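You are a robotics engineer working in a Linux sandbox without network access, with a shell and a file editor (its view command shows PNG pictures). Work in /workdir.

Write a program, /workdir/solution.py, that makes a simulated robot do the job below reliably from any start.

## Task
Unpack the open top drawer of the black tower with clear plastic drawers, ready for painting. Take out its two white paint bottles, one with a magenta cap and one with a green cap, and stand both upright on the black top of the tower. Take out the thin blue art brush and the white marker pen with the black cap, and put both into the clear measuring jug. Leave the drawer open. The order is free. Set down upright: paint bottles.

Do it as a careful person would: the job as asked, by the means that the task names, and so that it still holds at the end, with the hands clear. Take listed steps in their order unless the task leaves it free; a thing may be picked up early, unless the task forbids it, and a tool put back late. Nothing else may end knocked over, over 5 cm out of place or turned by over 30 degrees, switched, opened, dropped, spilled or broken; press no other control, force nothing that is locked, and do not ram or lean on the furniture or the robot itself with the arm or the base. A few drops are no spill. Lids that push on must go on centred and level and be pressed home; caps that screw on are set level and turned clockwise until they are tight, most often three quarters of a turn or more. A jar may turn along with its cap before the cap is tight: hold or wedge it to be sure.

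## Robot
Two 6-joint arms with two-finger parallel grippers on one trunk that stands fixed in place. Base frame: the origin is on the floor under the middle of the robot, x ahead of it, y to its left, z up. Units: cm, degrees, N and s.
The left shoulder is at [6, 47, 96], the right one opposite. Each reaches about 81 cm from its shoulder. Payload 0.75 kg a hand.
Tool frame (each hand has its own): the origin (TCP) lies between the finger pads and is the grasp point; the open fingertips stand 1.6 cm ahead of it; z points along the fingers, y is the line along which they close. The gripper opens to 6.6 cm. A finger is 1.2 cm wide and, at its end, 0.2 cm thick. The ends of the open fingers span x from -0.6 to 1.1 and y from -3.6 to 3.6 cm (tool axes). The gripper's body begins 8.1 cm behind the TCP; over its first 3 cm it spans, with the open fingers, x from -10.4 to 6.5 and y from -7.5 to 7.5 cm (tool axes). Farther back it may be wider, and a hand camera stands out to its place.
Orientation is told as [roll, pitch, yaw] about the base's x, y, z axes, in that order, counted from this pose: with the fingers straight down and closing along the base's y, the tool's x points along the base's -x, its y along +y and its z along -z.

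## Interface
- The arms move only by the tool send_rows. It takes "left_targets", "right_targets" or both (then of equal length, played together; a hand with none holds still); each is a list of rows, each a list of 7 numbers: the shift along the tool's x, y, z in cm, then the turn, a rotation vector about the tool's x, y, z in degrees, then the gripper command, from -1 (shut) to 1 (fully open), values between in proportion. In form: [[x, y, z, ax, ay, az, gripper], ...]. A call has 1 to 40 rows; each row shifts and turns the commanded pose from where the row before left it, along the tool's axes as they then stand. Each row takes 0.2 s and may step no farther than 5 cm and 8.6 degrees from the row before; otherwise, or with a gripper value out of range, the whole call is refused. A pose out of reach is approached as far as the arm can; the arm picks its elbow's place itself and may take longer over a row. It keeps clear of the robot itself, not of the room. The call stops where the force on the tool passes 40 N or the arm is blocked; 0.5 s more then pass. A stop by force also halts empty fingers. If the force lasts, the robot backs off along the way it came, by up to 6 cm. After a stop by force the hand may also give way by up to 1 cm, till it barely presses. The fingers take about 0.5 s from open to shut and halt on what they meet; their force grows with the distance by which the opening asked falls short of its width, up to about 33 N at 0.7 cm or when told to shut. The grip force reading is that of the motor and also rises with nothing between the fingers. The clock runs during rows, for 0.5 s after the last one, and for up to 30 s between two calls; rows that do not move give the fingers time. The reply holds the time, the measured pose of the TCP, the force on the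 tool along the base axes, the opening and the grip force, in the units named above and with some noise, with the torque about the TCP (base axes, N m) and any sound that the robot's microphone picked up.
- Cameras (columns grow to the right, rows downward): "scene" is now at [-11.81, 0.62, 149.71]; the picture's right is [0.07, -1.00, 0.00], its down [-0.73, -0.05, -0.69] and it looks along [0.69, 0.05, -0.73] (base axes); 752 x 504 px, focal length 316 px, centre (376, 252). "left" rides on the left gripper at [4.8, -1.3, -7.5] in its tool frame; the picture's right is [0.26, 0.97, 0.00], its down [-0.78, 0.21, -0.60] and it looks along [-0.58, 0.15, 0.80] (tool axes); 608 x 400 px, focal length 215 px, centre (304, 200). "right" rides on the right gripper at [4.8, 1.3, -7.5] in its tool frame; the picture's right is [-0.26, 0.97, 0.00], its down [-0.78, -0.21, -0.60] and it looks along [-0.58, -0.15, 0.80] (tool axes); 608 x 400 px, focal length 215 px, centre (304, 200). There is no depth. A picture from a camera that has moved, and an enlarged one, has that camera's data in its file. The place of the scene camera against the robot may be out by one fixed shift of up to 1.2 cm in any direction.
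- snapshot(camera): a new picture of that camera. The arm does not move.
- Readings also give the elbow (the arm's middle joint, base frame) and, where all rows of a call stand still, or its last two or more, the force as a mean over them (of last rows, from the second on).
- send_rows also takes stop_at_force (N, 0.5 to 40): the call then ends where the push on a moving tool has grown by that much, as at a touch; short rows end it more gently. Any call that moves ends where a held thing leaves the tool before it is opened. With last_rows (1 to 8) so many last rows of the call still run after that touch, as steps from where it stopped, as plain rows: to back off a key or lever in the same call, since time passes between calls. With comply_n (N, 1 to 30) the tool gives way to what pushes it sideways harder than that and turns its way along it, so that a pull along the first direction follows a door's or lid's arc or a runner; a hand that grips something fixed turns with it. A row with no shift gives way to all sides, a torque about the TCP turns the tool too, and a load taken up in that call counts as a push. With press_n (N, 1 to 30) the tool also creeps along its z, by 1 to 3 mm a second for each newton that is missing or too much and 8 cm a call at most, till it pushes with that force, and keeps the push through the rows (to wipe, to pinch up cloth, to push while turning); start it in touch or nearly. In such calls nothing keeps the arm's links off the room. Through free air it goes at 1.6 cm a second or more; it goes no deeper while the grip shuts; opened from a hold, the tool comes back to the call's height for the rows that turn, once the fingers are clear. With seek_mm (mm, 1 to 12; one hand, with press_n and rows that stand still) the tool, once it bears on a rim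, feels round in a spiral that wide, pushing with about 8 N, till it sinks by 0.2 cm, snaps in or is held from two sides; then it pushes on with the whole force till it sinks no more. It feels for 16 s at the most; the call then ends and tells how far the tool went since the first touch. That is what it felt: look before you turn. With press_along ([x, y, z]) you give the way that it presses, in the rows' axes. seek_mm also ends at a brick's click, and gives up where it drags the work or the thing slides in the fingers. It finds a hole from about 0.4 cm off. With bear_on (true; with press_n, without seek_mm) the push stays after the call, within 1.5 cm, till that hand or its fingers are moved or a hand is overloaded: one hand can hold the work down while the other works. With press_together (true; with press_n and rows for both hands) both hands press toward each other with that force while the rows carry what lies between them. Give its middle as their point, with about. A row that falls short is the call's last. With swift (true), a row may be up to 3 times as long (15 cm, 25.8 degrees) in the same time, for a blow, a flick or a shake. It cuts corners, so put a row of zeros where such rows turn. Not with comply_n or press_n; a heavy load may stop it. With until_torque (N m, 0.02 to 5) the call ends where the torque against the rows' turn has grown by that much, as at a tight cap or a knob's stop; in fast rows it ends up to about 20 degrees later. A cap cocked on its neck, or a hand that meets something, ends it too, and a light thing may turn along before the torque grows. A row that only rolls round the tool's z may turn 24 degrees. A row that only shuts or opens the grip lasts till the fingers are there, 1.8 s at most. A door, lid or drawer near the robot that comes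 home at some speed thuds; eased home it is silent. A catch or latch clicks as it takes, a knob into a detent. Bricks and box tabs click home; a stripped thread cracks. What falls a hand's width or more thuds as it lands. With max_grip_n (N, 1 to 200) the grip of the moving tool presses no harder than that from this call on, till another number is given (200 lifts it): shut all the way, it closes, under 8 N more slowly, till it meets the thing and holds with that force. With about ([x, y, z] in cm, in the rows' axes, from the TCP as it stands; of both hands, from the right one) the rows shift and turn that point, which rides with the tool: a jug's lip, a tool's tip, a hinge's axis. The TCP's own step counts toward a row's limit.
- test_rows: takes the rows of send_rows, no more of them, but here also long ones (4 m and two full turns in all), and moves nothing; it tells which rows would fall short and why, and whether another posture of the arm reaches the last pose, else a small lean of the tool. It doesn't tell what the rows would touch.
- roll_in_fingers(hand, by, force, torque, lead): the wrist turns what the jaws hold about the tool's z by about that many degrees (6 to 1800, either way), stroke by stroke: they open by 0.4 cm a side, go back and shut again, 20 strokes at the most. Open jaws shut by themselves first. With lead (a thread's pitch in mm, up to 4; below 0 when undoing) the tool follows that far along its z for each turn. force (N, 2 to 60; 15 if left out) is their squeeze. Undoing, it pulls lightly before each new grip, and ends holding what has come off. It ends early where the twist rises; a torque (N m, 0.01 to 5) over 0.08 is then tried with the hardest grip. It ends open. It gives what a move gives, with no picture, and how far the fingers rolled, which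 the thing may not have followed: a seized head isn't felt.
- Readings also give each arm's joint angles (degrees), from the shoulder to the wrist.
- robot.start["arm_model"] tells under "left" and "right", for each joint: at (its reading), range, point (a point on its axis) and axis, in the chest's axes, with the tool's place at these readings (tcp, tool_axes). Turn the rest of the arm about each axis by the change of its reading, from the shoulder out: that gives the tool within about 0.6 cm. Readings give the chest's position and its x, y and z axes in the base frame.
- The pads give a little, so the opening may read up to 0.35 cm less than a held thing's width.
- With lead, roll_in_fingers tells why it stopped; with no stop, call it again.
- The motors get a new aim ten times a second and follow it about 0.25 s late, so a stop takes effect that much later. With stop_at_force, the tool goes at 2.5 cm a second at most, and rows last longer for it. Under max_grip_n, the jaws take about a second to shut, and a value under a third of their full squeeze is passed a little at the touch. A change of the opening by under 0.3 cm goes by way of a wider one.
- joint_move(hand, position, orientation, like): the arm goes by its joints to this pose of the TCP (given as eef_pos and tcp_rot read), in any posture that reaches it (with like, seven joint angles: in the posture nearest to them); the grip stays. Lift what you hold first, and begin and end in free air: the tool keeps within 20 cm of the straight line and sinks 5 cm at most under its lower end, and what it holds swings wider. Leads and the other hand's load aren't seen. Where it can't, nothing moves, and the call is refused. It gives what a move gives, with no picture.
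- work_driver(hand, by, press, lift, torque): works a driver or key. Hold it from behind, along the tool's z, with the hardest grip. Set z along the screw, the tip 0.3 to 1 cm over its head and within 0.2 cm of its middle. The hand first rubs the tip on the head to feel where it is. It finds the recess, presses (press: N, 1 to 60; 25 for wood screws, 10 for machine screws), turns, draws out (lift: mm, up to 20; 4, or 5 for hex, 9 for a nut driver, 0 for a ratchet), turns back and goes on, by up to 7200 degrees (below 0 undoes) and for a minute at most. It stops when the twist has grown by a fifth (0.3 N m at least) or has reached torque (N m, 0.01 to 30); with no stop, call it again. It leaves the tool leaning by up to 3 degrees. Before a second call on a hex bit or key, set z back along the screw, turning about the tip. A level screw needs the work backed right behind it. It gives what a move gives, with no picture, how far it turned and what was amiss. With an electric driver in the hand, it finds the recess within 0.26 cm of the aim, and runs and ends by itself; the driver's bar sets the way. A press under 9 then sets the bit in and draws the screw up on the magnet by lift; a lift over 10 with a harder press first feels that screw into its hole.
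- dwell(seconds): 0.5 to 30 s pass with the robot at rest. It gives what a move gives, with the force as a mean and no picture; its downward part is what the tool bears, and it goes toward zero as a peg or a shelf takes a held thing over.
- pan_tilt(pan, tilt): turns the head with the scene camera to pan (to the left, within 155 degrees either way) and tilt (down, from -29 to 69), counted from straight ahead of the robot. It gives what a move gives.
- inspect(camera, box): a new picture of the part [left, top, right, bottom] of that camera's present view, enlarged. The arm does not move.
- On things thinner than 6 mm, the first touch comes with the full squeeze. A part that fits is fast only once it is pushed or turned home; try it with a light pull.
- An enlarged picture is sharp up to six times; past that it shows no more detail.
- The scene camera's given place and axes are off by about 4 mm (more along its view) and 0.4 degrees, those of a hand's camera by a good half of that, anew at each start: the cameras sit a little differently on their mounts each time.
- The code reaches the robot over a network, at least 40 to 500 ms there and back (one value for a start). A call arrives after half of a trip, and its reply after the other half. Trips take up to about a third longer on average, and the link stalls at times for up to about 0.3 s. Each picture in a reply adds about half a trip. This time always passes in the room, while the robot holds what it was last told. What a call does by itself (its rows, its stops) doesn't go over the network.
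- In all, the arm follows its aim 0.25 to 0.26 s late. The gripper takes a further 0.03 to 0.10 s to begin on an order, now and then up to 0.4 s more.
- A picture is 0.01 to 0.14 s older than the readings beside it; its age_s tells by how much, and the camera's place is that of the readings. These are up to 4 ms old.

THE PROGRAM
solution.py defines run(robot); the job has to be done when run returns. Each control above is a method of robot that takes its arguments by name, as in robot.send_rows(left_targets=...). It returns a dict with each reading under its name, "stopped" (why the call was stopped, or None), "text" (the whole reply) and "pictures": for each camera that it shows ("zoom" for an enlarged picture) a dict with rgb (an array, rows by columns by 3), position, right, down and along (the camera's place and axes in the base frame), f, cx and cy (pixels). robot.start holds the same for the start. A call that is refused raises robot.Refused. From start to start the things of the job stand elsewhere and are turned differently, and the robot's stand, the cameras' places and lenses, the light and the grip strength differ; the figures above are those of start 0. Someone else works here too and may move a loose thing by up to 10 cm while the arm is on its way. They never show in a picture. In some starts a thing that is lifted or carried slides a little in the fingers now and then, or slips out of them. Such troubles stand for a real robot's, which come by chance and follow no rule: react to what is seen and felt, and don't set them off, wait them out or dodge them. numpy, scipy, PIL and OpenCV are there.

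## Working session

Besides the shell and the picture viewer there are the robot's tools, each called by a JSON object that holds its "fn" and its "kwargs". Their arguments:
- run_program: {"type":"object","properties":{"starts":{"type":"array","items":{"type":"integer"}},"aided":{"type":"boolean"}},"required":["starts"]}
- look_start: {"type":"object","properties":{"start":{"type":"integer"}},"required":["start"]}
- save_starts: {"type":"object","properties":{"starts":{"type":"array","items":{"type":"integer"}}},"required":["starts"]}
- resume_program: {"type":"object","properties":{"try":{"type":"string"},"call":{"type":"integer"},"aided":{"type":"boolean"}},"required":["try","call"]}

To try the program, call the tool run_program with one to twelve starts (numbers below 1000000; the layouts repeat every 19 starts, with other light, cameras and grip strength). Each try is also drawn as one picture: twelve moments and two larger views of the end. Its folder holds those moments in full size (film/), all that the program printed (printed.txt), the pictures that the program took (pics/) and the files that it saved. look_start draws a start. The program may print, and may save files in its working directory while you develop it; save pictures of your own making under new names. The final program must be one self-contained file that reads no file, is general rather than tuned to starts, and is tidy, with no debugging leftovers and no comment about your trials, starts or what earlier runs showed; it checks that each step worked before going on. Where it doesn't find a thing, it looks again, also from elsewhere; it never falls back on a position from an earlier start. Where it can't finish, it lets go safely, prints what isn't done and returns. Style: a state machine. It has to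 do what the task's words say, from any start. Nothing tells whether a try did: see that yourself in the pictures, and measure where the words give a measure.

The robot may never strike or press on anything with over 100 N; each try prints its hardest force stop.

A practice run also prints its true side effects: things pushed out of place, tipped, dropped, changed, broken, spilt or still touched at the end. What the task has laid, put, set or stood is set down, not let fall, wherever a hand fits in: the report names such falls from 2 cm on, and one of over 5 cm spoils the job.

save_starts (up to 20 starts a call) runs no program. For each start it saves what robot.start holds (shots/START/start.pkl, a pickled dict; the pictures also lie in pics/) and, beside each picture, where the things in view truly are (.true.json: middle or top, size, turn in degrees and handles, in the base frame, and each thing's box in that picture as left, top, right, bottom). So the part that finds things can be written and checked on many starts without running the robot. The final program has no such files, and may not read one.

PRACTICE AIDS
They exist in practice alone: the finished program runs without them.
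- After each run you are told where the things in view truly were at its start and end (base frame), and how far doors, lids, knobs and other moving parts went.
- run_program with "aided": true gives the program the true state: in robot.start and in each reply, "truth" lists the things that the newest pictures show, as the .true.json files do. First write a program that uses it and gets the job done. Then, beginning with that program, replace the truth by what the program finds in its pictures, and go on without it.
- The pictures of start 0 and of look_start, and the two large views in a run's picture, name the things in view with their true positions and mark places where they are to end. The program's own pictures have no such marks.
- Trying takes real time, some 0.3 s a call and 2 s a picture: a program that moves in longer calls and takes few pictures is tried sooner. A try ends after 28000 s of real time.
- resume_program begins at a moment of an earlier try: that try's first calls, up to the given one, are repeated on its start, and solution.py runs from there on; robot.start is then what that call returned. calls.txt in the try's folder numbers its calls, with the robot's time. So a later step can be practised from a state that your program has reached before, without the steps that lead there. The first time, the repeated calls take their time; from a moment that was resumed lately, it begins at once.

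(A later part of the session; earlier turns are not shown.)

```bash
cd /workdir; cat src/a_base.py src/e_hand.py
```

```text
"""Unpack the open top drawer of the tower: bottles onto its top, marker and brush into the jug.

Lengths are in cm and angles in degrees. Places are given in the tower's frame: its origin is on
the floor under the middle of the top, x points the way the drawer opens, and z points up.
"""
from copy import copy
from dataclasses import dataclass, replace

import cv2
import numpy as np
from scipy.sparse import csr_matrix
from scipy.sparse.csgraph import dijkstra
from scipy.spatial import cKDTree
from scipy.spatial.transform import Rotation

X, Y, Z = 0, 1, 2
UP = np.array([0.0, 0.0, 1.0])
RNG = np.random.default_rng(0)

# ---------------------------------------------------------------- shapes of the things

TOP_Z, TOP_UNDER, TOP_HALF = 88.0, 86.9, 19.5
FLOOR_Z, RIM_Z, DRAWER_HALF, DRAWER_LENGTH, OPEN_FRONT = 66.5, 86.6, 18.0, 37.4, 47.2
JUG_FOOT, JUG_RIM, JUG_HEIGHT, JUG_FLOOR, JUG_HANDLE = 5.0, 5.95, 14.5, 0.6, 9.5
CUP_FOOT, CUP_RIM, CUP_HEIGHT = 3.0, 4.05, 7.2


@dataclass(frozen=True)
class Kind:
    """A round thing; s runs along its axis from the foot, or from the plain end."""
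    name: str
    bottle: bool
    length: float
    rest: float         # height of the axis when it lies
    hull: tuple         # capsules (s0, s1, radius) that enclose it
    grip: tuple         # places to hold it, counted from the end that goes down
    angles: range       # between its axis and the fingers

    def width(self, s):
        return np.where(self.bottle & (s > 12.5), 3.1, 2 * self.rest)


BOTTLE_HULL = ((1.6, 9.9, 2.75), (12.5, 14.1, 1.85))
MAGENTA = Kind("magenta paint bottle", True, 15.2, 2.6, BOTTLE_HULL, (14.3,), range(15, 96, 8))
GREEN = replace(MAGENTA, name="green paint bottle")
MARKER = Kind("marker pen", False, 12.9, 0.95, ((0.6, 12.3, 1.0),), (11.4,), range(37, 80, 6))
BRUSH = Kind("art brush", False, 22.5, 0.45, ((0.3, 22.2, 0.45),), (13.0, 15.5), range(46, 95, 8))
KINDS = (MAGENTA, GREEN, MARKER, BRUSH)


@dataclass
class Thing:
    kind: Kind
    foot: np.ndarray
    axis: np.ndarray

    def at(self, s):
        return self.foot + np.multiply.outer(s, self.axis)

    def middle(self):
        return self.at(self.kind.length / 2)

    def moved(self, pose):
        return Thing(self.kind, apply(pose, self.foot), pose[:3, :3] @ self.axis)

    def upright(self):
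        return self.axis[2] > 0.7

    def ground(self):
        return self.foot[2] - (0 if self.upright() else self.kind.rest)

    def away_from(self, other):
        ends = [0, self.kind.length]
        return norm(self.at(ends) - other.at(ends)).max()


# ---------------------------------------------------------------- poses (4 x 4, singly or stacked)

def norm(v):
    return np.linalg.norm(v, axis=-1)


def unit(v):
    return v / np.maximum(norm(v), 1e-9)[..., None]


def vec(*parts):
    return np.stack(np.broadcast_arrays(*parts), -1).astype(float)


def polar(length, degrees, z=0.0):
    return vec(length * np.cos(np.radians(degrees)), length * np.sin(np.radians(degrees)), z)


def shift(v):
    v = np.asarray(v, float)
    pose = np.tile(np.eye(4), v.shape[:-1] + (1, 1))
    pose[..., :3, 3] = v
    return pose


def turn(axis, degrees):
    a = np.radians(degrees)
    pose = np.tile(np.eye(4), np.shape(a) + (1, 1))
    i, j = (axis + 1) % 3, (axis + 2) % 3
    pose[..., i, i] = pose[..., j, j] = np.cos(a)
    pose[..., j, i], pose[..., i, j] = np.sin(a), -np.sin(a)
    return pose


def twist(x):
    """The pose of a shift x[:3] and a rotation vector x[3:]."""
    x = np.array(x, float)
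    pose = shift(x[..., :3])
    pose[..., :3, :3] = Rotation.from_rotvec(x[..., 3:], degrees=True).as_matrix()
    return pose


def untwist(pose):
    return np.concatenate([pose[..., :3, 3], Rotation.from_matrix(pose[..., :3, :3]).as_rotvec(degrees=True)], -1)


def frame(origin, z, y):
    """The pose at origin with this z axis, and its y axis as near to y as can be."""
    x = unit(np.cross(y, z))
    pose = shift(origin + 0 * x)
    pose[..., :3, 0], pose[..., :3, 1], pose[..., :3, 2] = x, np.cross(z, x), z
    return pose


def apply(pose, points):
    if np.ndim(points) == 1:
        return pose[..., :3, :3] @ points + pose[..., :3, 3]
    return points @ np.swapaxes(pose[..., :3, :3], -1, -2) + pose[..., None, :3, 3]


def inv(pose):
    back = pose.copy()
    back[..., :3, :3] = np.swapaxes(pose[..., :3, :3], -1, -2)
    back[..., :3, 3] = -(back[..., :3, :3] @ pose[..., :3, 3:])[..., 0]
    return back


# ---------------------------------------------------------------- the arm

JOINT_LOW = np.array([-170, -100, 28, -168, 12, -168])
JOINT_HIGH = np.array([170, 66, 172, 168, 120, 168])
UPPER_ARM, FOREARM, HAND_LENGTH, OPENING = np.array([5.955, 0, 30]), 30.0, 20.0, 6.6


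class Arm:
    """Kinematics of one arm, in the tower's frame, with the errors that the hand camera has shown.

    errors: shift and turn of the tower, offsets of the joints, shift and turn of the tool.
    """
    SPREAD = np.repeat([0.8, 0.4, 0.5, 1.5, 0.3, 2.0], 3)

    def __init__(self, hand, base):
        self.hand, self.base = hand, base
        self.shoulder = shift([6, 47 if hand == "left" else -47, 96])
        self.signs = np.array([-1, 1, 1, -1, 1, -1]) if hand == "left" else np.ones(6)
        self.errors, self.doubt = np.zeros(18), np.diag(self.SPREAD ** 2)

    def joints(self, reading):
        return np.array(reading[self.hand + "_joint angles"])[[0, 1, 3, 4, 5, 6]] * self.signs

    def chain(self, q):
        """Elbow and tool in the robot's base frame, as the motors would read them."""
        q = np.moveaxis(q, -1, 0)
        elbow = self.shoulder @ turn(Z, q[0]) @ turn(Y, q[1]) @ shift(UPPER_ARM) @ turn(Y, q[2] - 90)
        wrist = elbow @ shift([FOREARM, 0, 0]) @ turn(X, q[3]) @ turn(Y, q[4]) @ turn(X, q[5])
        return elbow, wrist @ (turn(Y, 90) @ shift([0, 0, HAND_LENGTH]))

    def placed(self, errors):
        return shift(TOP_Z * UP) @ twist(errors[:6]) @ shift(-TOP_Z * UP) @ self.base

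    def links(self, q, errors=None):
        """Elbow and tool where they truly are."""
        errors = self.errors if errors is None else errors
        elbow, tool = self.chain(q + errors[6:12])
        base = self.placed(errors)
        return base @ elbow, base @ tool @ twist(errors[12:])

    def tool(self, q):
        return self.links(q)[1]

    def solve(self, tool):
        """Joint readings that bring the tool there, elbow up; NaN where there are none."""
        end = inv(self.placed(self.errors) @ self.shoulder) @ tool @ inv(twist(self.errors[12:]))
        wrist = end[..., :3, 3] - HAND_LENGTH * end[..., :3, 2]
        far, upper = np.clip(norm(wrist), 1, 60.5), norm(UPPER_ARM)
        waist = np.degrees(np.arctan2(wrist[..., 1], wrist[..., 0]))
        rise = np.arctan2(wrist[..., 2], norm(wrist[..., :2]))
        lift = np.degrees(rise + np.arccos((upper ** 2 + far ** 2 - FOREARM ** 2) / (2 * upper * far)))
        dip = np.degrees(np.arccos((FOREARM ** 2 + far ** 2 - upper ** 2) / (2 * FOREARM * far)) - rise)
        shoulder = np.degrees(np.arctan2(UPPER_ARM[2], UPPER_ARM[0])) - lift
        m = turn(Y, -dip) @ turn(Z, -waist) @ end @ turn(Y, -90)
        q = vec(waist, shoulder, dip - shoulder + 90, np.degrees(np.arctan2(m[..., 1, 0], -m[..., 2, 0])),
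                np.degrees(np.arccos(np.clip(m[..., 0, 0], -1, 1))),
                np.degrees(np.arctan2(m[..., 0, 1], m[..., 0, 2]))) - self.errors[6:12]
        ok = (q > JOINT_LOW).all(-1) & (q < JOINT_HIGH).all(-1)
        return np.where(ok[..., None], q, np.nan)


# Balls (x, y, z, radius) that fill the hand, in the tool's frame; a finger's y counts from its pad.
FINGER = np.array([[0.2, 0.15, 1.3, 0.35]] + [[0.15 + side * x, r, z, r] for side in (-1, 1) for x, z, r in
                  ((0.5, 0, 0.5), (0.8, -1.7, 0.85), (1.1, -3.5, 1.2), (1.4, -5.3, 1.3))])
PALM = np.array([[x, y, -8.5, 1.6] for x in (-0.5, 0.9) for y in (-6.2, -3.3, 0, 3.3, 6.2)]
                + [[4.9, 0, -8.6, 2.3]] + [[x, 0, -11.6, 2.8] for x in (-4, -6.8, -9.2)]
                + [[0, 0, z, 3.5] for z in (-11.5, -14.5, -17.5, -20)])
FOREARM_BALLS = np.array([[x, 0, 0, r] for x, r in ((27, 3.8), (24, 3.8), (21, 3.8), (17, 3), (13, 3), (8, 3.5))])


def finger_balls(gap):
    balls = np.tile(FINGER, np.shape(gap) + (2, 1))
    balls[..., 1] = (balls[..., 1] + np.asarray(gap)[..., None] / 2) * np.repeat([-1, 1], len(FINGER))
    return balls


def thing_balls(kind, foot, axis):
    s, r = np.array([(s, r) for a, b, r in kind.hull for s in np.linspace(a, b, int((b - a) / 1.6) + 2)]).T
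    centres = foot[..., None, :] + s[:, None] * axis[..., None, :]
    return np.concatenate([centres, np.broadcast_to(r[:, None], centres.shape[:-1] + (1,))], -1)


# ---------------------------------------------------------------- moving the hand

class Setback(Exception):
    """A step did not work; the job looks again and goes on from there."""


class Hand:
    """Drives one arm. Friction makes a joint trail its command, so the command leads by as much."""
    LEAD_UP, LEAD_DOWN = np.array([0.1, 0.4, 0.4, 0.1, 0.05, 0]), np.array([-0.1, -1.6, -0.2, -0.1, -0.3, 0])

    def __init__(self, robot, arm):
        self.robot, self.arm, self.reading = robot, arm, robot.start
        self.lead, self.grip = np.zeros(6), 1.0

    @property
    def q(self):
        return self.arm.joints(self.reading)

    @property
    def tool(self):
        return self.arm.tool(self.q)

    @property
    def gap(self):
        return self.reading[self.arm.hand + "_grip_width"]

    def send(self, steps, **options):
        rows = [[*map(float, step), self.grip] for step in steps]
        for first in range(0, len(rows), 40):
            self.reading = self.robot.send_rows(**{self.arm.hand + "_targets": rows[first:first + 40]}, **options)
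            if self.reading["stopped"] or "out of reach" in self.reading["text"]:
                self.lead = np.zeros(6)
                raise Setback(self.reading["stopped"] or "out of reach")

    def open(self, gap):
        self.grip = float(np.clip(2 * gap / OPENING - 1, -1, 1))
        self.send(np.zeros((2, 6)))

    def follow(self, path):
        """One row for each set of joint readings after the first, or more where a step is too long."""
        aims = [self.q + self.lead]
        for before, q in zip(path, path[1:]):
            lead = np.where(q > before + 0.06, self.LEAD_UP, np.where(q < before - 0.06, self.LEAD_DOWN, self.lead))
            jump = untwist(inv(self.arm.chain(aims[-1])[1]) @ self.arm.chain(q + lead)[1])
            aims += list(np.linspace(aims[-1], q + lead, int(max(norm(jump[:3]) / 4, norm(jump[3:]) / 7)) + 2)[1:])
            self.lead = lead
        poses = self.arm.chain(np.array(aims))[1]
        self.send(np.vstack([untwist(inv(poses[:-1]) @ poses[1:]), np.zeros((1, 6))]))

    def slide(self, tool, close=0.2, step=0.8):
        """Go there by a short straight way, and again until the readings agree."""
        goal = self.arm.solve(tool)
        if not np.isfinite(goal).all():
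            raise Setback("out of reach")
        for _ in range(3):
            self.follow(between(self.q, goal, step))
            if norm(self.tool[:3, 3] - tool[:3, 3]) < close:
                break

    def touch_down(self, most):
        """Creep straight down till the hand bears lightly on something. True if it does within that distance."""
        start, self.lead = self.tool[2, 3], np.zeros(6)
        for _ in range(10):
            height = self.tool[2, 3]
            self.send(np.zeros((6, 6)), press_n=4, press_along=[float(x) for x in -self.tool[2, :3]])
            if height - self.tool[2, 3] < 0.12 or start - self.tool[2, 3] > most:
                break
        return height - self.tool[2, 3] < 0.12
```

```bash
cd /workdir; cat src/b_plan.py
```

```text
# ---------------------------------------------------------------- what is in the way

def box_distance(points, low, high):
    low, high = np.array(low, np.float32), np.array(high, np.float32)
    d = [np.maximum(low[i] - points[..., i], points[..., i] - high[i]) for i in range(len(low))]
    return np.sqrt(sum(np.maximum(x, 0) ** 2 for x in d)) + np.minimum(np.maximum.reduce(d), 0)


def line_distance(points, a, b):
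    a, d = np.asarray(a, np.float32), np.subtract(b, a, dtype=np.float32)
    p = [points[..., i] - a[i] for i in range(len(a))]
    t = np.clip(sum(x * y for x, y in zip(p, d)) / (d @ d), 0, 1)
    return np.sqrt(sum((x - t * y) ** 2 for x, y in zip(p, d)))


class World:
    """The tower, the robot's own stand, the cups, the jug and the things as they were last seen."""

    def __init__(self, arm, front):
        self.arm, self.front = arm, front
        self.things, self.cups, self.jug, self.handles = {}, [], None, ()

    def in_drawer(self, points):
        return box_distance(points, (self.front - DRAWER_LENGTH, -DRAWER_HALF), (self.front, DRAWER_HALF))

    def on_top(self, points):
        return box_distance(points, (-TOP_HALF, -TOP_HALF), (TOP_HALF, TOP_HALF))

    def distance(self, points, without=None):
        points = points.astype(np.float32)
        height = points[..., 2]
        d = [height - FLOOR_Z,
             np.hypot(self.in_drawer(points), np.maximum(height - RIM_Z, 0)) - 0.2,
             box_distance(points, (-TOP_HALF, -TOP_HALF, TOP_UNDER), (TOP_HALF, TOP_HALF, TOP_Z)),
             box_distance(points, (self.front, -9, 80), (self.front + 3, 9, RIM_Z)),
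             box_distance(points, (-99, -99, 0), (24, -32, 199)), points[..., 0] + TOP_HALF,
             box_distance(apply(inv(self.arm.base).astype(np.float32), points), (-40, -61, 0), (19, 61, 84))]

        def section(foot):
            return vec(np.hypot(points[..., 0] - foot[0], points[..., 1] - foot[1]), height - TOP_Z)

        d += [box_distance(section(cup), (-9, 0), (CUP_RIM, CUP_HEIGHT)) - 1 for cup in self.cups]
        if self.jug is not None:
            d.append(line_distance(section(self.jug), (JUG_FOOT, 0), (JUG_RIM, JUG_HEIGHT)) - 0.2)
            for way in self.handles:
                bar = self.jug + polar(JUG_HANDLE - 0.3, way, 12.5)
                d.append(line_distance(points, bar, bar - 9 * UP) - 1.2)
                d.append(line_distance(points, bar, self.jug + polar(JUG_RIM + 1, way, 12.5)) - 1.1)
                d.append(line_distance(points, self.jug + polar(-5.6, way, 13), self.jug + polar(-6.6, way, 14)) - 0.6)
        for thing in self.things.values():
            if thing.kind is not without:
                harmless = not thing.kind.bottle and abs(thing.axis[2]) < 0.1
                d.append(self.thing_distance(points, thing) + (0.7 if harmless else 0))
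        return np.minimum.reduce(d)

    def hulls(self, without, vessels):
        """Balls round the other bottles, which hide what lies behind them, and round the jug and the cups."""
        hulls = [thing_balls(t.kind, t.foot, t.axis) for t in self.things.values() if t.kind.bottle and t.kind is not without]
        sizes = [(cup, CUP_FOOT, CUP_RIM, CUP_HEIGHT) for cup in self.cups] + [(self.jug, JUG_FOOT, JUG_RIM, JUG_HEIGHT)]
        ways = np.arange(0, 360, 30)
        return hulls + [np.c_[foot + np.vstack([polar(low, ways), polar(high, ways, height)]), np.full(24, 0.3)]
                        for foot, low, high, height in sizes if vessels and foot is not None]

    @staticmethod
    def thing_distance(points, thing):
        return np.minimum.reduce([line_distance(points, thing.at(a), thing.at(b)) - r for a, b, r in thing.kind.hull])

    def clearance(self, q, gap, load=None, without=None, ground=None):
        """How far forearm, palm, fingers and load are from all else; fingers and load may touch the ground."""
        elbow, tool = self.arm.links(q)
        parts = [(elbow, FOREARM_BALLS, False), (tool, PALM, False), (tool, finger_balls(gap), True)]
        if load is not None:
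            parts.append((tool, load, True))
        centres, radii = [], []
        for pose, balls, may_touch in parts:
            points = apply(pose, balls[..., :3])
            if may_touch and ground is not None:
                points[..., 2] = np.maximum(points[..., 2], ground + balls[..., 3] + 3)
            centres.append(points)
            radii.append(np.broadcast_to(balls[..., 3], points.shape[:-1]))
        room = self.distance(np.concatenate(centres, -2), without) - np.concatenate(radii, -1)
        each = np.minimum.reduceat(room, np.cumsum([0] + [r.shape[-1] for r in radii[:-1]]), -1)
        return -0.7 * np.logaddexp.reduce(-each / 0.7, -1)


def risk(clearance):
    return 12 * np.exp(-np.maximum(clearance, -3) / 0.7)


def strain(q):
    """The cost of a nearly straight elbow, where the joints' friction reads as a large force."""
    return 3 * np.exp((44 - q[..., 2]) / 9)


# ---------------------------------------------------------------- ways through the free space

JOINT_LEVER = np.array([0.9, 0.8, 0.6, 0.22, 0.35, 0.2])      # cm of motion for a degree


def between(a, b, step=1.0):
    return np.linspace(a, b, int(norm((b - a) * JOINT_LEVER) / step) + 2)


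def even(path, count):
    way = np.r_[0, np.cumsum(norm(np.diff(path, axis=0) * JOINT_LEVER) + 1e-6)]
    return np.stack([np.interp(np.linspace(0, way[-1], count), way, joint) for joint in path.T], 1)


def plan_path(world, start, goal, gap, held=None, size=900):
    """Joint readings from start to goal that keep clear of everything, or None."""
    arm = world.arm
    load = None if held is None else thing_balls(held.kind, held.foot, held.axis)

    def clearance(q):
        return world.clearance(q, gap, load, held and held.kind)

    def toll(q):
        cost = 1 + 4 * risk(clearance(q)) + strain(q) + 3 * np.maximum(14 - q[..., 4], 0)
        if held is not None:
            tool = arm.tool(q)
            middle = apply(tool, held.middle())
            beside = np.minimum(world.in_drawer(middle), np.maximum(world.on_top(middle), middle[..., 0] - 22))
            cost += 0.4 * np.clip(beside + 6, 0, 12) + 0.1 * np.maximum(middle[..., 2] - 98, 0)
            if held.kind.bottle:
                cost += 25 * (1 - tool[..., 2, :3] @ held.axis)
        return cost

    def cost(paths):
        tolls = toll(paths)
        return (norm(np.diff(paths, axis=-2) * JOINT_LEVER) * (tolls[..., 1:] + tolls[..., :-1]) / 2).sum(-1)

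    n = 5 * size
    base = start + np.clip(RNG.uniform(-0.6, 1.6, (n, 1)), 0, 1) * (goal - start)
    noise = (RNG.normal(size=(n, 6)) * [6, 6, 8, 16, 16, 16] + [2, 0, 16, 0, 0, 0]) * RNG.uniform(0.05, 1.2, (n, 1))
    nodes = arm.solve(shift(noise[:, :3]) @ arm.tool(base) @ twist(noise * [0, 0, 0, 1, 1, 1]))
    nodes = nodes[np.isfinite(nodes[:, 0])]
    nodes = np.vstack([start, goal, nodes[clearance(nodes) > 0.5][:size]])
    tolls = np.minimum(toll(nodes), 25)
    length, j = cKDTree(nodes * JOINT_LEVER).query(nodes * JOINT_LEVER, min(len(nodes), 22))
    pairs = {tuple(sorted(p)) for p in zip(np.repeat(np.arange(len(nodes)), j.shape[1] - 1), j[:, 1:].ravel())}
    i, j = np.array(sorted(pairs | {(0, 1)})).T
    weight = norm((nodes[i] - nodes[j]) * JOINT_LEVER) * (tolls[i] + tolls[j]) / 2 + 1e-3
    index, tested = {pair: k for k, pair in enumerate(zip(i, j))}, np.zeros(len(i), bool)
    for _ in range(400):
        before = dijkstra(csr_matrix((weight, (i, j)), (len(nodes),) * 2), False, 1, True)[1]
        route = [0]
        while route[-1] != 1:
            route.append(before[route[-1]])
        edges = [k for k in (index[tuple(sorted(p))] for p in zip(route, route[1:])) if not tested[k]]
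        if not edges:
            break
        edges = np.array(edges)
        count = int(norm((nodes[i[edges]] - nodes[j[edges]]) * JOINT_LEVER).max() / 1.5) + 3
        weight[edges] = cost(np.linspace(nodes[i[edges]], nodes[j[edges]], count, axis=1)) + 1e-3
        tested[edges] = True

    count = int(np.clip(norm(np.diff(nodes[route], axis=0) * JOINT_LEVER).sum() / 1.8, 6, 70))
    path, t = even(nodes[route], count), np.linspace(0, 1, count)
    for _ in range(45):
        middle, width = RNG.uniform(0, 1), RNG.uniform(0.12, 0.5)
        first, last = np.searchsorted(t, [max(middle - width, 0), min(middle + width, 1)])
        piece = path[first:last + 1]
        if len(piece) > 2:
            bump = np.sin(np.linspace(0, np.pi, len(piece)))[:, None]
            straight = np.linspace(piece[0], piece[-1], len(piece))
            options = piece + bump * RNG.normal(size=(16, 1, 6)) / JOINT_LEVER * RNG.uniform(0.1, 1.2, (16, 1, 1))
            options[:3] = piece + np.reshape([0, 0.25, 0.7], (3, 1, 1)) * (straight - piece)
            options[3:, 1:-1] = np.clip(options[3:, 1:-1], JOINT_LOW, JOINT_HIGH)
            path[first:last + 1] = options[cost(options).argmin()]
            path = even(path, count)
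    least = min(0.5, clearance(np.array([start, goal])).min() - 0.3)
    return path if clearance(even(path, 3 * count)).min() > least else None


# ---------------------------------------------------------------- where to take hold and to let go

def backed(tool, distance):
    """The tool drawn back, partly along its own axis and partly upward."""
    return shift(np.asarray(distance)[..., None] * unit(0.5 * UP - tool[..., :3, 2])) @ tool


def rate(world, tools, gap, load=None, without=None, ground=None):
    """The risk of each row of poses (infinite where one is out of reach)."""
    q = world.arm.solve(tools)
    ok = np.isfinite(q).all((1, 2)) & (np.abs(np.diff(q, axis=1)).max((1, 2), initial=0) < 50)
    cost = np.full(len(tools), np.inf)
    if ok.any():
        gap = np.broadcast_to(gap, len(tools))[ok, None]
        load = load if load is None or load.ndim == 2 else load[ok, None]
        slack = np.minimum(q[ok] - JOINT_LOW, JOINT_HIGH - q[ok]).min((1, 2))
        room = world.clearance(q[ok], gap, load, without, ground).min(1)
        cost[ok] = risk(room) + strain(q[ok]).mean(1) + 1.5 * np.exp(-slack / 4)
    return cost


def effort(world, tools, start):
    return 0.012 * np.nan_to_num(norm((world.arm.solve(tools) - start) * JOINT_LEVER))


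def evolve(cost_of, low, high, size, rounds=7):
    """For each row of limits, the cheapest parameters that random trials find, and their cost."""
    low, high = (x[:, None].astype(float) for x in np.broadcast_arrays(np.atleast_2d(low), high))
    trials = RNG.uniform(low, high, (len(low), size, low.shape[2]))
    points, costs, rows = trials[:, :0], np.zeros((len(low), 0)), np.arange(len(low))[:, None]
    for k in range(rounds):
        points = np.hstack([points, trials])
        costs = np.hstack([costs, cost_of(trials.reshape(-1, low.shape[2])).reshape(len(low), -1)])
        best = np.argsort(costs, 1)[:, :max(2, size // 25 >> k)]
        points, costs = points[rows, best], costs[rows, best]
        trials = points[:, RNG.integers(best.shape[1], size=size // 4)]
        trials = np.clip(trials + RNG.normal(size=trials.shape) * (high - low) * 0.13 * 0.72 ** k, low, high)
    return points[:, 0], costs[:, 0]


class Choice:
    """Grasps of a thing and places to let go of it, as functions of rows of parameters.

    A grasp: side of the camera, place along the thing, angle to its axis, end that goes down,
    turn about its axis, room between the fingers.
    A put: two for the place, heading of the hand, two for the lean, height over the floor of the jug.
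    """
    BACK = np.array([0, 3.0, 6.5])
    PUT_LOW, PUT_HIGH = np.array([-1, -1, -70, -1, -1, 0]), np.array([1, 1, 70, 1, 1, 3])

    def __init__(self, world, kind, spots):
        self.world, self.kind, self.spots = world, kind, spots

    def grasps(self, thing, p):
        kind, upright = self.kind, thing.upright()
        other_end = (p[:, 3] > 0.5) & (not kind.bottle)
        along = np.where(other_end[:, None], -thing.axis, thing.axis)
        centre = thing.at(np.where(other_end, kind.length - p[:, 1], p[:, 1]))
        spin = p[:, 4] * (180 if upright else 28)
        tool = frame(centre, -along, (0, 1, 0) if upright else np.cross(along, UP)) @ turn(Z, spin)
        tool = tool @ turn(Y, p[:, 2]) @ turn(Z, 180 * p[:, 0])
        gap = np.minimum(kind.width(p[:, 1]) + p[:, 5], OPENING)
        cost = 2.5 * np.exp(-(p[:, 5] - 1) / 0.6)
        if not upright:
            tips = apply(tool, np.array([[x, 0, 1.6] for x in (-0.2, 0.5)]))[..., 2].min(1)
            sunk = np.maximum(thing.ground() + 0.1 - tips, 0) / np.maximum(-tool[:, 2, 2], 0.3)
            tool = tool @ shift(vec(0, 0, -sunk))
            cost += np.where(tool[:, 2, 2] > -0.55, np.inf, 0)
            cost += (spin / 11) ** 2 + 2.5 * other_end if kind is BRUSH else (spin / 14) ** 2
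        return tool, gap, cost

    def grasp_cost(self, thing, p, motion=None):
        """With motion, for the thing as it will lie in the drawer after that."""
        tool, gap, cost = self.grasps(thing, p)
        cost += risk((self.world.thing_distance(apply(tool, PALM[:, :3]), thing) - PALM[:, 3]).min(1))
        tool, ground = (tool, thing.ground()) if motion is None else (motion @ tool, FLOOR_Z)
        poses = np.concatenate([shift(3 * UP) @ tool[:, None], backed(tool[:, None], self.BACK)], 1)
        return cost + rate(self.world, poses, gap, None, self.kind, ground)

    def puts(self, foot, axis, p):
        """The thing's foot and axis are given in the tool's frame."""
        world, kind = self.world, self.kind
        if kind.bottle:
            place, along = vec(16 * p[:, 0], 16 * p[:, 1], TOP_Z), UP
            cost = self.spots(place)
        else:
            other_end = (norm(foot) < kind.length / 2)[..., None]
            foot, axis = np.where(other_end, foot + kind.length * axis, foot), np.where(other_end, -axis, axis)
            place = world.jug + vec(3.3 * p[:, 0], 3.3 * p[:, 1], JUG_FLOOR + 0.4 + p[:, 5])
            along = unit(vec(0.6 * p[:, 3], 0.6 * p[:, 4], 1))
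            topples = 1 - np.exp(-(norm(along[:, :2]) / 0.18) ** 2)       # a marker left standing is in the brush's way
            cost = 0.7 * p[:, 5] + 0.5 * p[:, 5] ** 2 + 5 * (1 - topples) * (kind is MARKER)
        outward = unit((place - apply(world.arm.base, world.arm.shoulder[:3, 3])) * [1, 1, 0])
        return frame(place, along, outward) @ turn(Z, p[:, 2]) @ inv(frame(foot, axis, UP)), cost

    def put_cost(self, foot, axis, p):
        tool, cost = self.puts(foot, axis, p)
        load, gap = thing_balls(self.kind, foot, axis), self.kind.width(-(foot * axis).sum(-1))
        cost += rate(self.world, shift(vec(0, 0, [0, 3.5])) @ tool[:, None], gap, load, self.kind, TOP_Z)
        return cost + rate(self.world, backed(tool[:, None], self.BACK[::2]), gap + 1.6, None, self.kind, TOP_Z)

    def best_put(self, held, start):
        def cost_of(p):
            return self.put_cost(held.foot, held.axis, p) + effort(self.world, self.puts(held.foot, held.axis, p)[0], start)

        p, cost = evolve(cost_of, self.PUT_LOW, self.PUT_HIGH, 1600, 9)
        return p[0], cost[0]

    def ways(self, thing):
        """Limits of the parameters for each way to hold the thing; a lying bottle is held by its middle."""
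        places = (6.0, 8.0) if self.kind.bottle and not thing.upright() else self.kind.grip
        ways = [(side, s, angle) for side in (0, 1) for s in places for angle in self.kind.angles]
        return [np.hstack([ways, np.tile(x, (len(ways), 1))]) for x in ((0, -1, 1.2), (1, 1, 3.4))]

    def later_costs(self, thing, p):
        """The cost of the best put that each of these grasps allows."""
        back = inv(self.grasps(thing, p)[0])
        foot, axis = apply(back, thing.foot), back[:, :3, :3] @ thing.axis

        def put_cost(trials):
            each = len(trials) // len(p)
            return self.put_cost(np.repeat(foot, each, 0), np.repeat(axis, each, 0), trials)

        return evolve(put_cost, np.tile(self.PUT_LOW, (len(p), 1)), self.PUT_HIGH, 240)[1]

    def best_grasp(self, thing):
        """Parameters of the grasp that serves best for both taking and putting, and its cost."""
        p, cost = evolve(lambda p: self.grasp_cost(thing, p), *self.ways(thing), 120, 6)
        good = np.argsort(cost)[:14]
        p, cost = p[good], cost[good] + self.later_costs(thing, p[good])
        return p[cost.argmin()], cost.min()

    def best_detour(self, thing):
        """A first grasp, the motion that lays the thing where a good grasp can follow, and the whole cost."""
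        limits = [[(side, s, angle, *x) for side in (0, 1)]
                  for s, angle, x in ((2, 50, (0, -1, 1.2)), (self.kind.length - 2, 90, (1, 1, 3.4)))]
        first, cost = evolve(lambda p: self.grasp_cost(thing, p), *limits, 1200)
        first, cost = first[cost.argmin()], cost.min()
        tool, gap, _ = (x[0] for x in self.grasps(thing, first[None]))
        held, (low, high) = thing.moved(inv(tool)), self.ways(thing)
        later = self.later_costs(thing, (low + high) / 2)
        good = np.argsort(later)[:14]

        def motion(p):
            return shift(vec(p[:, 6], p[:, 7], FLOOR_Z + self.kind.rest)) @ turn(Z, p[:, 8]) @ shift(-thing.middle())

        def second_cost(p):
            laid, load = (motion(p) @ tool)[:, None], thing_balls(self.kind, held.foot, held.axis)
            return (self.grasp_cost(thing, p, motion(p)) + np.abs(p[:, 8]) / 90
                    + rate(self.world, laid, gap, load, self.kind, FLOOR_Z)
                    + rate(self.world, backed(laid, self.BACK), gap, None, self.kind, FLOOR_Z))

        low, high = (np.hstack([a[good], np.tile(b, (len(good), 1))]) for a, b in ((low, (20, -13, -150)), (high, (42, 13, 150))))
        p, rest = evolve(second_cost, low, high, 900)
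        best = (rest + later[good]).argmin()
        return first, motion(p)[best], cost + rest[best] + later[good][best]


SIGHTS = np.array([(x, y, z) for xs, step, z in (((13, 21, 29, 37, 45), 8, FLOOR_Z), ((29, 37, 45), 16, FLOOR_Z + 15),
                                                 ((-8, 0, 8, 16), 16, TOP_Z), ((8, 16), 16, TOP_Z + 14))
                   for x in xs for y in range(-16, 17, step)])


def best_outlook(world, lens, scene, start, used):
    """Joint readings from which both cameras see into the drawer and onto the top, unlike those already used."""
    arm, points = world.arm, SIGHTS
    middle = points.mean(0)

    def tools(p):
        return frame(p[:, :3], unit(middle - p[:, :3]), (0, 1, 0)) @ turn(Z, p[:, 3]) @ turn(X, -p[:, 4]) @ inv(lens.pose)

    def cost_of(p):
        eye, tool = p[:, None, :3], tools(p)
        seen = lens.sample(lens.open, lens.project(apply(inv(tool), points))) > 0
        passing = eye + (points - eye) * ((TOP_Z - eye[..., 2:]) / (points[:, 2:] - eye[..., 2:]))
        seen &= (points[:, 2] >= TOP_Z) | (world.on_top(passing) > 0)
        q = np.nan_to_num(arm.solve(tool))
        balls = np.hstack([apply(arm.links(q)[0], FOREARM_BALLS[:, :3]), apply(tool, PALM[::2, :3])]) - scene.eye
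        covered = (unit(balls) @ unit(points - scene.eye).T > np.cos(6 / norm(balls))[..., None]).any(1)
        cost = 30 * (1 - seen.mean(1)) + 30 * covered.mean(1) + 0.06 * norm(p[:, :3] - middle)
        cost += rate(world, tool[:, None], OPENING) + effort(world, tool, start) + 0.3 * np.maximum(105 - tool[:, 2, 3], 0)
        for other in used:
            apart, rolled = norm((tool - arm.tool(other))[:, :3, 3]), q[:, 5] - other[5]
            cost += 8 * np.exp(-(apart / 13) ** 2) + 8 * np.exp(-(rolled / 70) ** 2)
        return cost

    p = evolve(cost_of, (15, -25, 100, -180, 10), (65, 40, 140, 180, 30), 3000)[0]
    return arm.solve(tools(p)[0])
```

```bash
cd /workdir; cat src/c_view.py
```

```text
# ---------------------------------------------------------------- pictures, and the tower in them

def camera_pose(picture):
    pose = shift(picture["position"])
    u, _, vt = np.linalg.svd(np.transpose([picture["right"], picture["down"], picture["along"]]))
    pose[:3, :3] = u @ vt
    return pose


class View:
    """A picture and the pose of its camera."""

    def __init__(self, picture, pose):
        self.picture, self.pose = picture, pose
        self.rgb = np.ascontiguousarray(picture["rgb"], np.uint8)
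        self.f, self.centre = picture["f"], np.array([picture["cx"], picture["cy"]]) - 0.5
        self.open, self.ends = np.ones(self.rgb.shape[:2], np.uint8), self.find_segments()
        self.log = np.log(cv2.GaussianBlur(self.rgb.astype(np.float32), (0, 0), 0.7) + 12)

    @property
    def eye(self):
        return self.pose[:3, 3]

    def project(self, points):
        pose = self.pose.astype(points.dtype)
        local = (points - pose[:3, 3]) @ pose[:3, :3]
        return local[..., :2] / np.maximum(local[..., 2:], 0.01) * self.f + self.centre.astype(points.dtype)

    def rays(self, pixels):
        """In the camera's own frame."""
        return unit(vec(*np.moveaxis((pixels - self.centre) / self.f, -1, 0), 1))

    def sample(self, image, pixels):
        flat = np.clip(pixels.reshape(-1, 2), -9, 9999).astype(np.float32)
        grid = np.resize(flat, (len(flat) // 1024 + 1, 1024, 2))
        values = cv2.remap(image, grid, None, cv2.INTER_LINEAR, borderValue=0)
        return values.reshape(-1, *image.shape[2:])[:len(flat)].reshape(pixels.shape[:-1] + image.shape[2:])

    def hide(self, balls):
        """Mark what lies behind the hull of these balls as not seen."""
        ring = polar(1, np.arange(0, 360, 30)) @ self.pose[:3, :3].T
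        points = (balls[:, None, :3] + balls[:, None, 3:] * ring).reshape(-1, 3)
        points = points[(points - self.eye) @ self.pose[:3, 2] > 0.2]
        if len(points) > 2:
            cv2.fillConvexPoly(self.open, cv2.convexHull(self.project(points).astype(np.int32)), 0)

    def without(self, hulls):
        other = copy(self)
        other.open = self.open.copy()
        for balls in hulls:
            other.hide(balls)
        return other

    def hide_fingers(self, tool, gap):
        for side in (-1, 1):
            balls = np.vstack([FINGER, [2.1, 1.7, -5.9, 1.2], [1.2, 2.4, -7.4, 1.3]])
            self.hide(np.c_[apply(tool, (balls[:, :3] + [0, gap / 2, 0]) * [1, side, 1]), balls[:, 3]])

    def hide_arm(self, elbow, tool, gap):
        self.hide_fingers(tool, gap)
        for pose, balls in ((tool, PALM[:10]), (tool, PALM[10:14]), (tool, PALM[14:]), (elbow, FOREARM_BALLS)):
            self.hide(np.c_[apply(pose, balls[:, :3]), balls[:, 3]])

    def segments(self):
        """End points of the straight edges in the picture."""
        return self.ends[self.sample(self.open, self.ends.mean(1)) > 0]

    def find_segments(self):
        lab = cv2.cvtColor(cv2.GaussianBlur(self.rgb, (0, 0), 0.7).astype(np.float32) / 255, cv2.COLOR_RGB2Lab)
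        finder = cv2.createLineSegmentDetector(cv2.LSD_REFINE_STD, 0.8, 0.6, 1.2)
        found = [finder.detect(np.clip(c, 0, 255).astype(np.uint8))[0] for c in (lab[..., 0] * 3, lab[..., 2] * 5 + 90)]
        ends = np.concatenate([np.zeros((0, 2, 2))] + [x.reshape(-1, 2, 2) for x in found if x is not None])
        return ends[norm(ends[:, 0] - ends[:, 1]) > 14]


def tower_edges(eye, front):
    """The straight edges of the tower that show from eye."""
    h, w, edges = TOP_HALF, DRAWER_HALF, []
    for way in (0, 90, 180, 270):
        out, side = polar(h, way), polar(h, way + 90)
        near = eye @ out > h * h
        for z in [TOP_UNDER] * int(near) + [TOP_Z] * int(near == (eye[2] < TOP_Z)):
            edges.append((out - side + z * UP, out + side + z * UP))
    for z in (RIM_Z, FLOOR_Z - 0.3):
        edges += [((front, -w, z), (front, w, z))] + [((h, y, z), (front, y, z)) for y in (-w, w)]
    edges += [((front, y, FLOOR_Z), (front, y, RIM_Z)) for y in (-w, w)]
    edges += [((h - 0.3, y, 2), (h - 0.3, y, 65)) for y in (-w, w)]
    edges += [((h - 0.3, -w, z), (h - 0.3, w, z)) for z in (64.9, 43.0, 21.2)]
    return np.array(edges, float)


def fit_edges(view, ends, front, doubt, tries=5):
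    """The twist of the camera that best lays the tower's edges on the segments with these ends.

    Returns a score, the twist, and what the picture tells about it (an information matrix).
    """
    edges, rays = tower_edges(view.eye, front), view.rays(ends)
    corners = apply(inv(view.pose), edges)
    a, b = unit(corners[:, 0]), unit(corners[:, 1])
    normal = unit(np.cross(a, b))
    far = norm(np.cross(corners[:, 0], unit(corners[:, 1] - corners[:, 0])))
    gate = 3 * np.sqrt(np.trace(doubt[3:, 3:]) / 3 + np.trace(doubt[:3, :3]) / 3 * (57.3 / far) ** 2) + 0.8
    slack, middle = np.radians(np.minimum(gate, 12)), rays.mean(1)
    i, j = np.nonzero((np.abs(rays @ normal.T).max(1) < slack)
                      & (middle @ np.cross(normal, a).T > -slack / 2) & (middle @ np.cross(b, normal).T > -slack / 2)
                      & (np.abs(unit(np.cross(rays[:, 0], rays[:, 1])) @ normal.T) > np.cos(slack + 0.08)))
    if not len(i):
        return 0.0, np.zeros(6), np.zeros((6, 6))
    length, member = norm(rays[i, 0] - rays[i, 1]) * view.f / 25, np.eye(len(edges))[j]
    fine = np.hypot(40 / view.f, 57.3 * 0.16 / far[j])

    def misses(x):
        c = apply(inv(twist(x)), corners)
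        return np.degrees(np.einsum("kij,kj->ki", rays[i], unit(np.cross(c[:, 0], c[:, 1]))[j]))

    def support(miss, width):
        return np.exp(-(np.abs(miss).max(-1) / width) ** 2 / 2) * length

    start, prior = misses(np.zeros(6)), np.linalg.inv(doubt)
    slope = np.stack([misses(step) - start for step in 0.01 * np.eye(6)], -1) / 0.01
    guesses = RNG.multivariate_normal(np.zeros(6), 1.5 * doubt, 1000 * tries)
    guesses[0] = 0
    near = support(start + (guesses @ slope.reshape(-1, 6).T).reshape(len(guesses), -1, 2), 2.5 * fine)
    merit = np.sqrt(near @ member).sum(1) - 0.25 * ((guesses @ prior) * guesses).sum(1)
    fits = []
    for x in guesses[np.argsort(-merit)[:3 * tries:2]]:
        for width in (3, 2.4, 1.8, 1.4, 1.1, 1, 1):
            miss = misses(x)
            weight = support(miss, width * fine)
            total = weight @ member
            weight = weight / (1 + total[j]) / (width * fine) ** 2
            info = np.einsum("k,kia,kib->ab", weight, slope, slope)
            x = x - np.linalg.solve(info + prior, np.einsum("k,kia,ki->a", weight, slope, miss) + prior @ x)
        fits.append((np.sqrt(total).sum() - 0.25 * x @ prior @ x, x, info))
    return max(fits, key=lambda fit: fit[0])


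def find_tower(picture):
    """A score, and the pose of the robot's base in the tower's frame as this scene picture shows it."""
    camera = camera_pose(picture)
    view = View(picture, camera)
    x, y = np.mgrid[-50:51, -50:51]

    def line(across, at, along, low, high):
        return np.maximum(1 - np.abs(across - at), 0) * ((along >= low) & (along <= high)) / (high - low)

    h, w = TOP_HALF, DRAWER_HALF
    kernels = (line(x, h, y, -h, h) - line(x, -h, y, -h, h), line(y, h, x, -h, h) - line(y, -h, x, -h, h),
               0.5 * line(x, OPEN_FRONT, y, -w, w), 0.5 * sum(line(y, k * w, x, h, OPEN_FRONT) for k in (-1, 1)))
    grid, peaks = vec(*np.mgrid[-120:121, -120:121], TOP_Z - 0.7), []
    for yaw in range(0, 90, 2):
        pose = shift([60, 0, 0]) @ turn(Z, yaw)
        light = view.sample(view.log.mean(2), view.project(apply(pose, grid)))
        light[light < 2.4] = np.nan
        for quarter in range(4):
            slopes = np.nan_to_num(np.gradient(np.rot90(light, -quarter)))
            maps = [np.clip(s / 0.1, -1, 1) for s in slopes] + [np.minimum(np.abs(s) / 0.03, 1) for s in slopes]
            merit = sum(cv2.filter2D(m, -1, k, borderType=cv2.BORDER_CONSTANT) for m, k in zip(maps, kernels))
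            place = grid[np.unravel_index(merit.argmax(), merit.shape)] * [1, 1, 0]
            peaks.append((merit.max(), pose @ turn(Z, 90 * quarter) @ shift(place)))
    ends, fits = view.segments(), []
    for _, tower in sorted(peaks, key=lambda peak: -peak[0])[:10]:
        view.pose = inv(tower) @ camera
        score, x, _ = fit_edges(view, ends, OPEN_FRONT, view_doubt(view, [1.2, 1.2, 0.6, 0.5, 0.5, 2]), 2)
        fits.append((score, view.pose @ twist(x) @ inv(camera)))
    return max(fits, key=lambda fit: fit[0])


def view_doubt(view, spread):
    """The doubt in the camera's twist, when the tower may be shifted and turned by so much."""
    middle = inv(view.pose) @ shift(TOP_Z * UP)
    slope = untwist(middle @ twist(0.01 * np.diag(spread)) @ inv(middle)) / 0.01
    return slope.T @ slope


def calibrate(arm, view, q, mount, front):
    """Learn the arm's errors from a picture of its hand camera."""
    view.pose = arm.tool(q) @ mount
    slope = np.array([untwist(inv(view.pose) @ arm.links(q, arm.errors + step)[1] @ mount)
                      for step in 0.01 * np.eye(18)]).T / 0.01
    doubt = slope @ arm.doubt @ slope.T
    score, x, info = fit_edges(view, view.segments(), front, doubt)
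    gain = arm.doubt @ slope.T @ np.linalg.inv(doubt)
    arm.errors = arm.errors + gain @ x
    arm.doubt = arm.doubt - gain @ (doubt - np.linalg.inv(np.linalg.inv(doubt) + info)) @ gain.T
    view.pose = arm.tool(q) @ mount
    return score, x


def find_front(view, front):
    """How far the drawer stands out, if the view shows it better than the last figure."""
    ends = view.segments()
    fronts = front + np.r_[0, -3:3.1:0.5]
    scores = [fit_edges(view, ends, x, 1e-4 * np.eye(6), 1)[0] for x in fronts]
    return fronts[np.argmax(scores)] if max(scores) > scores[0] + 1 else front
```

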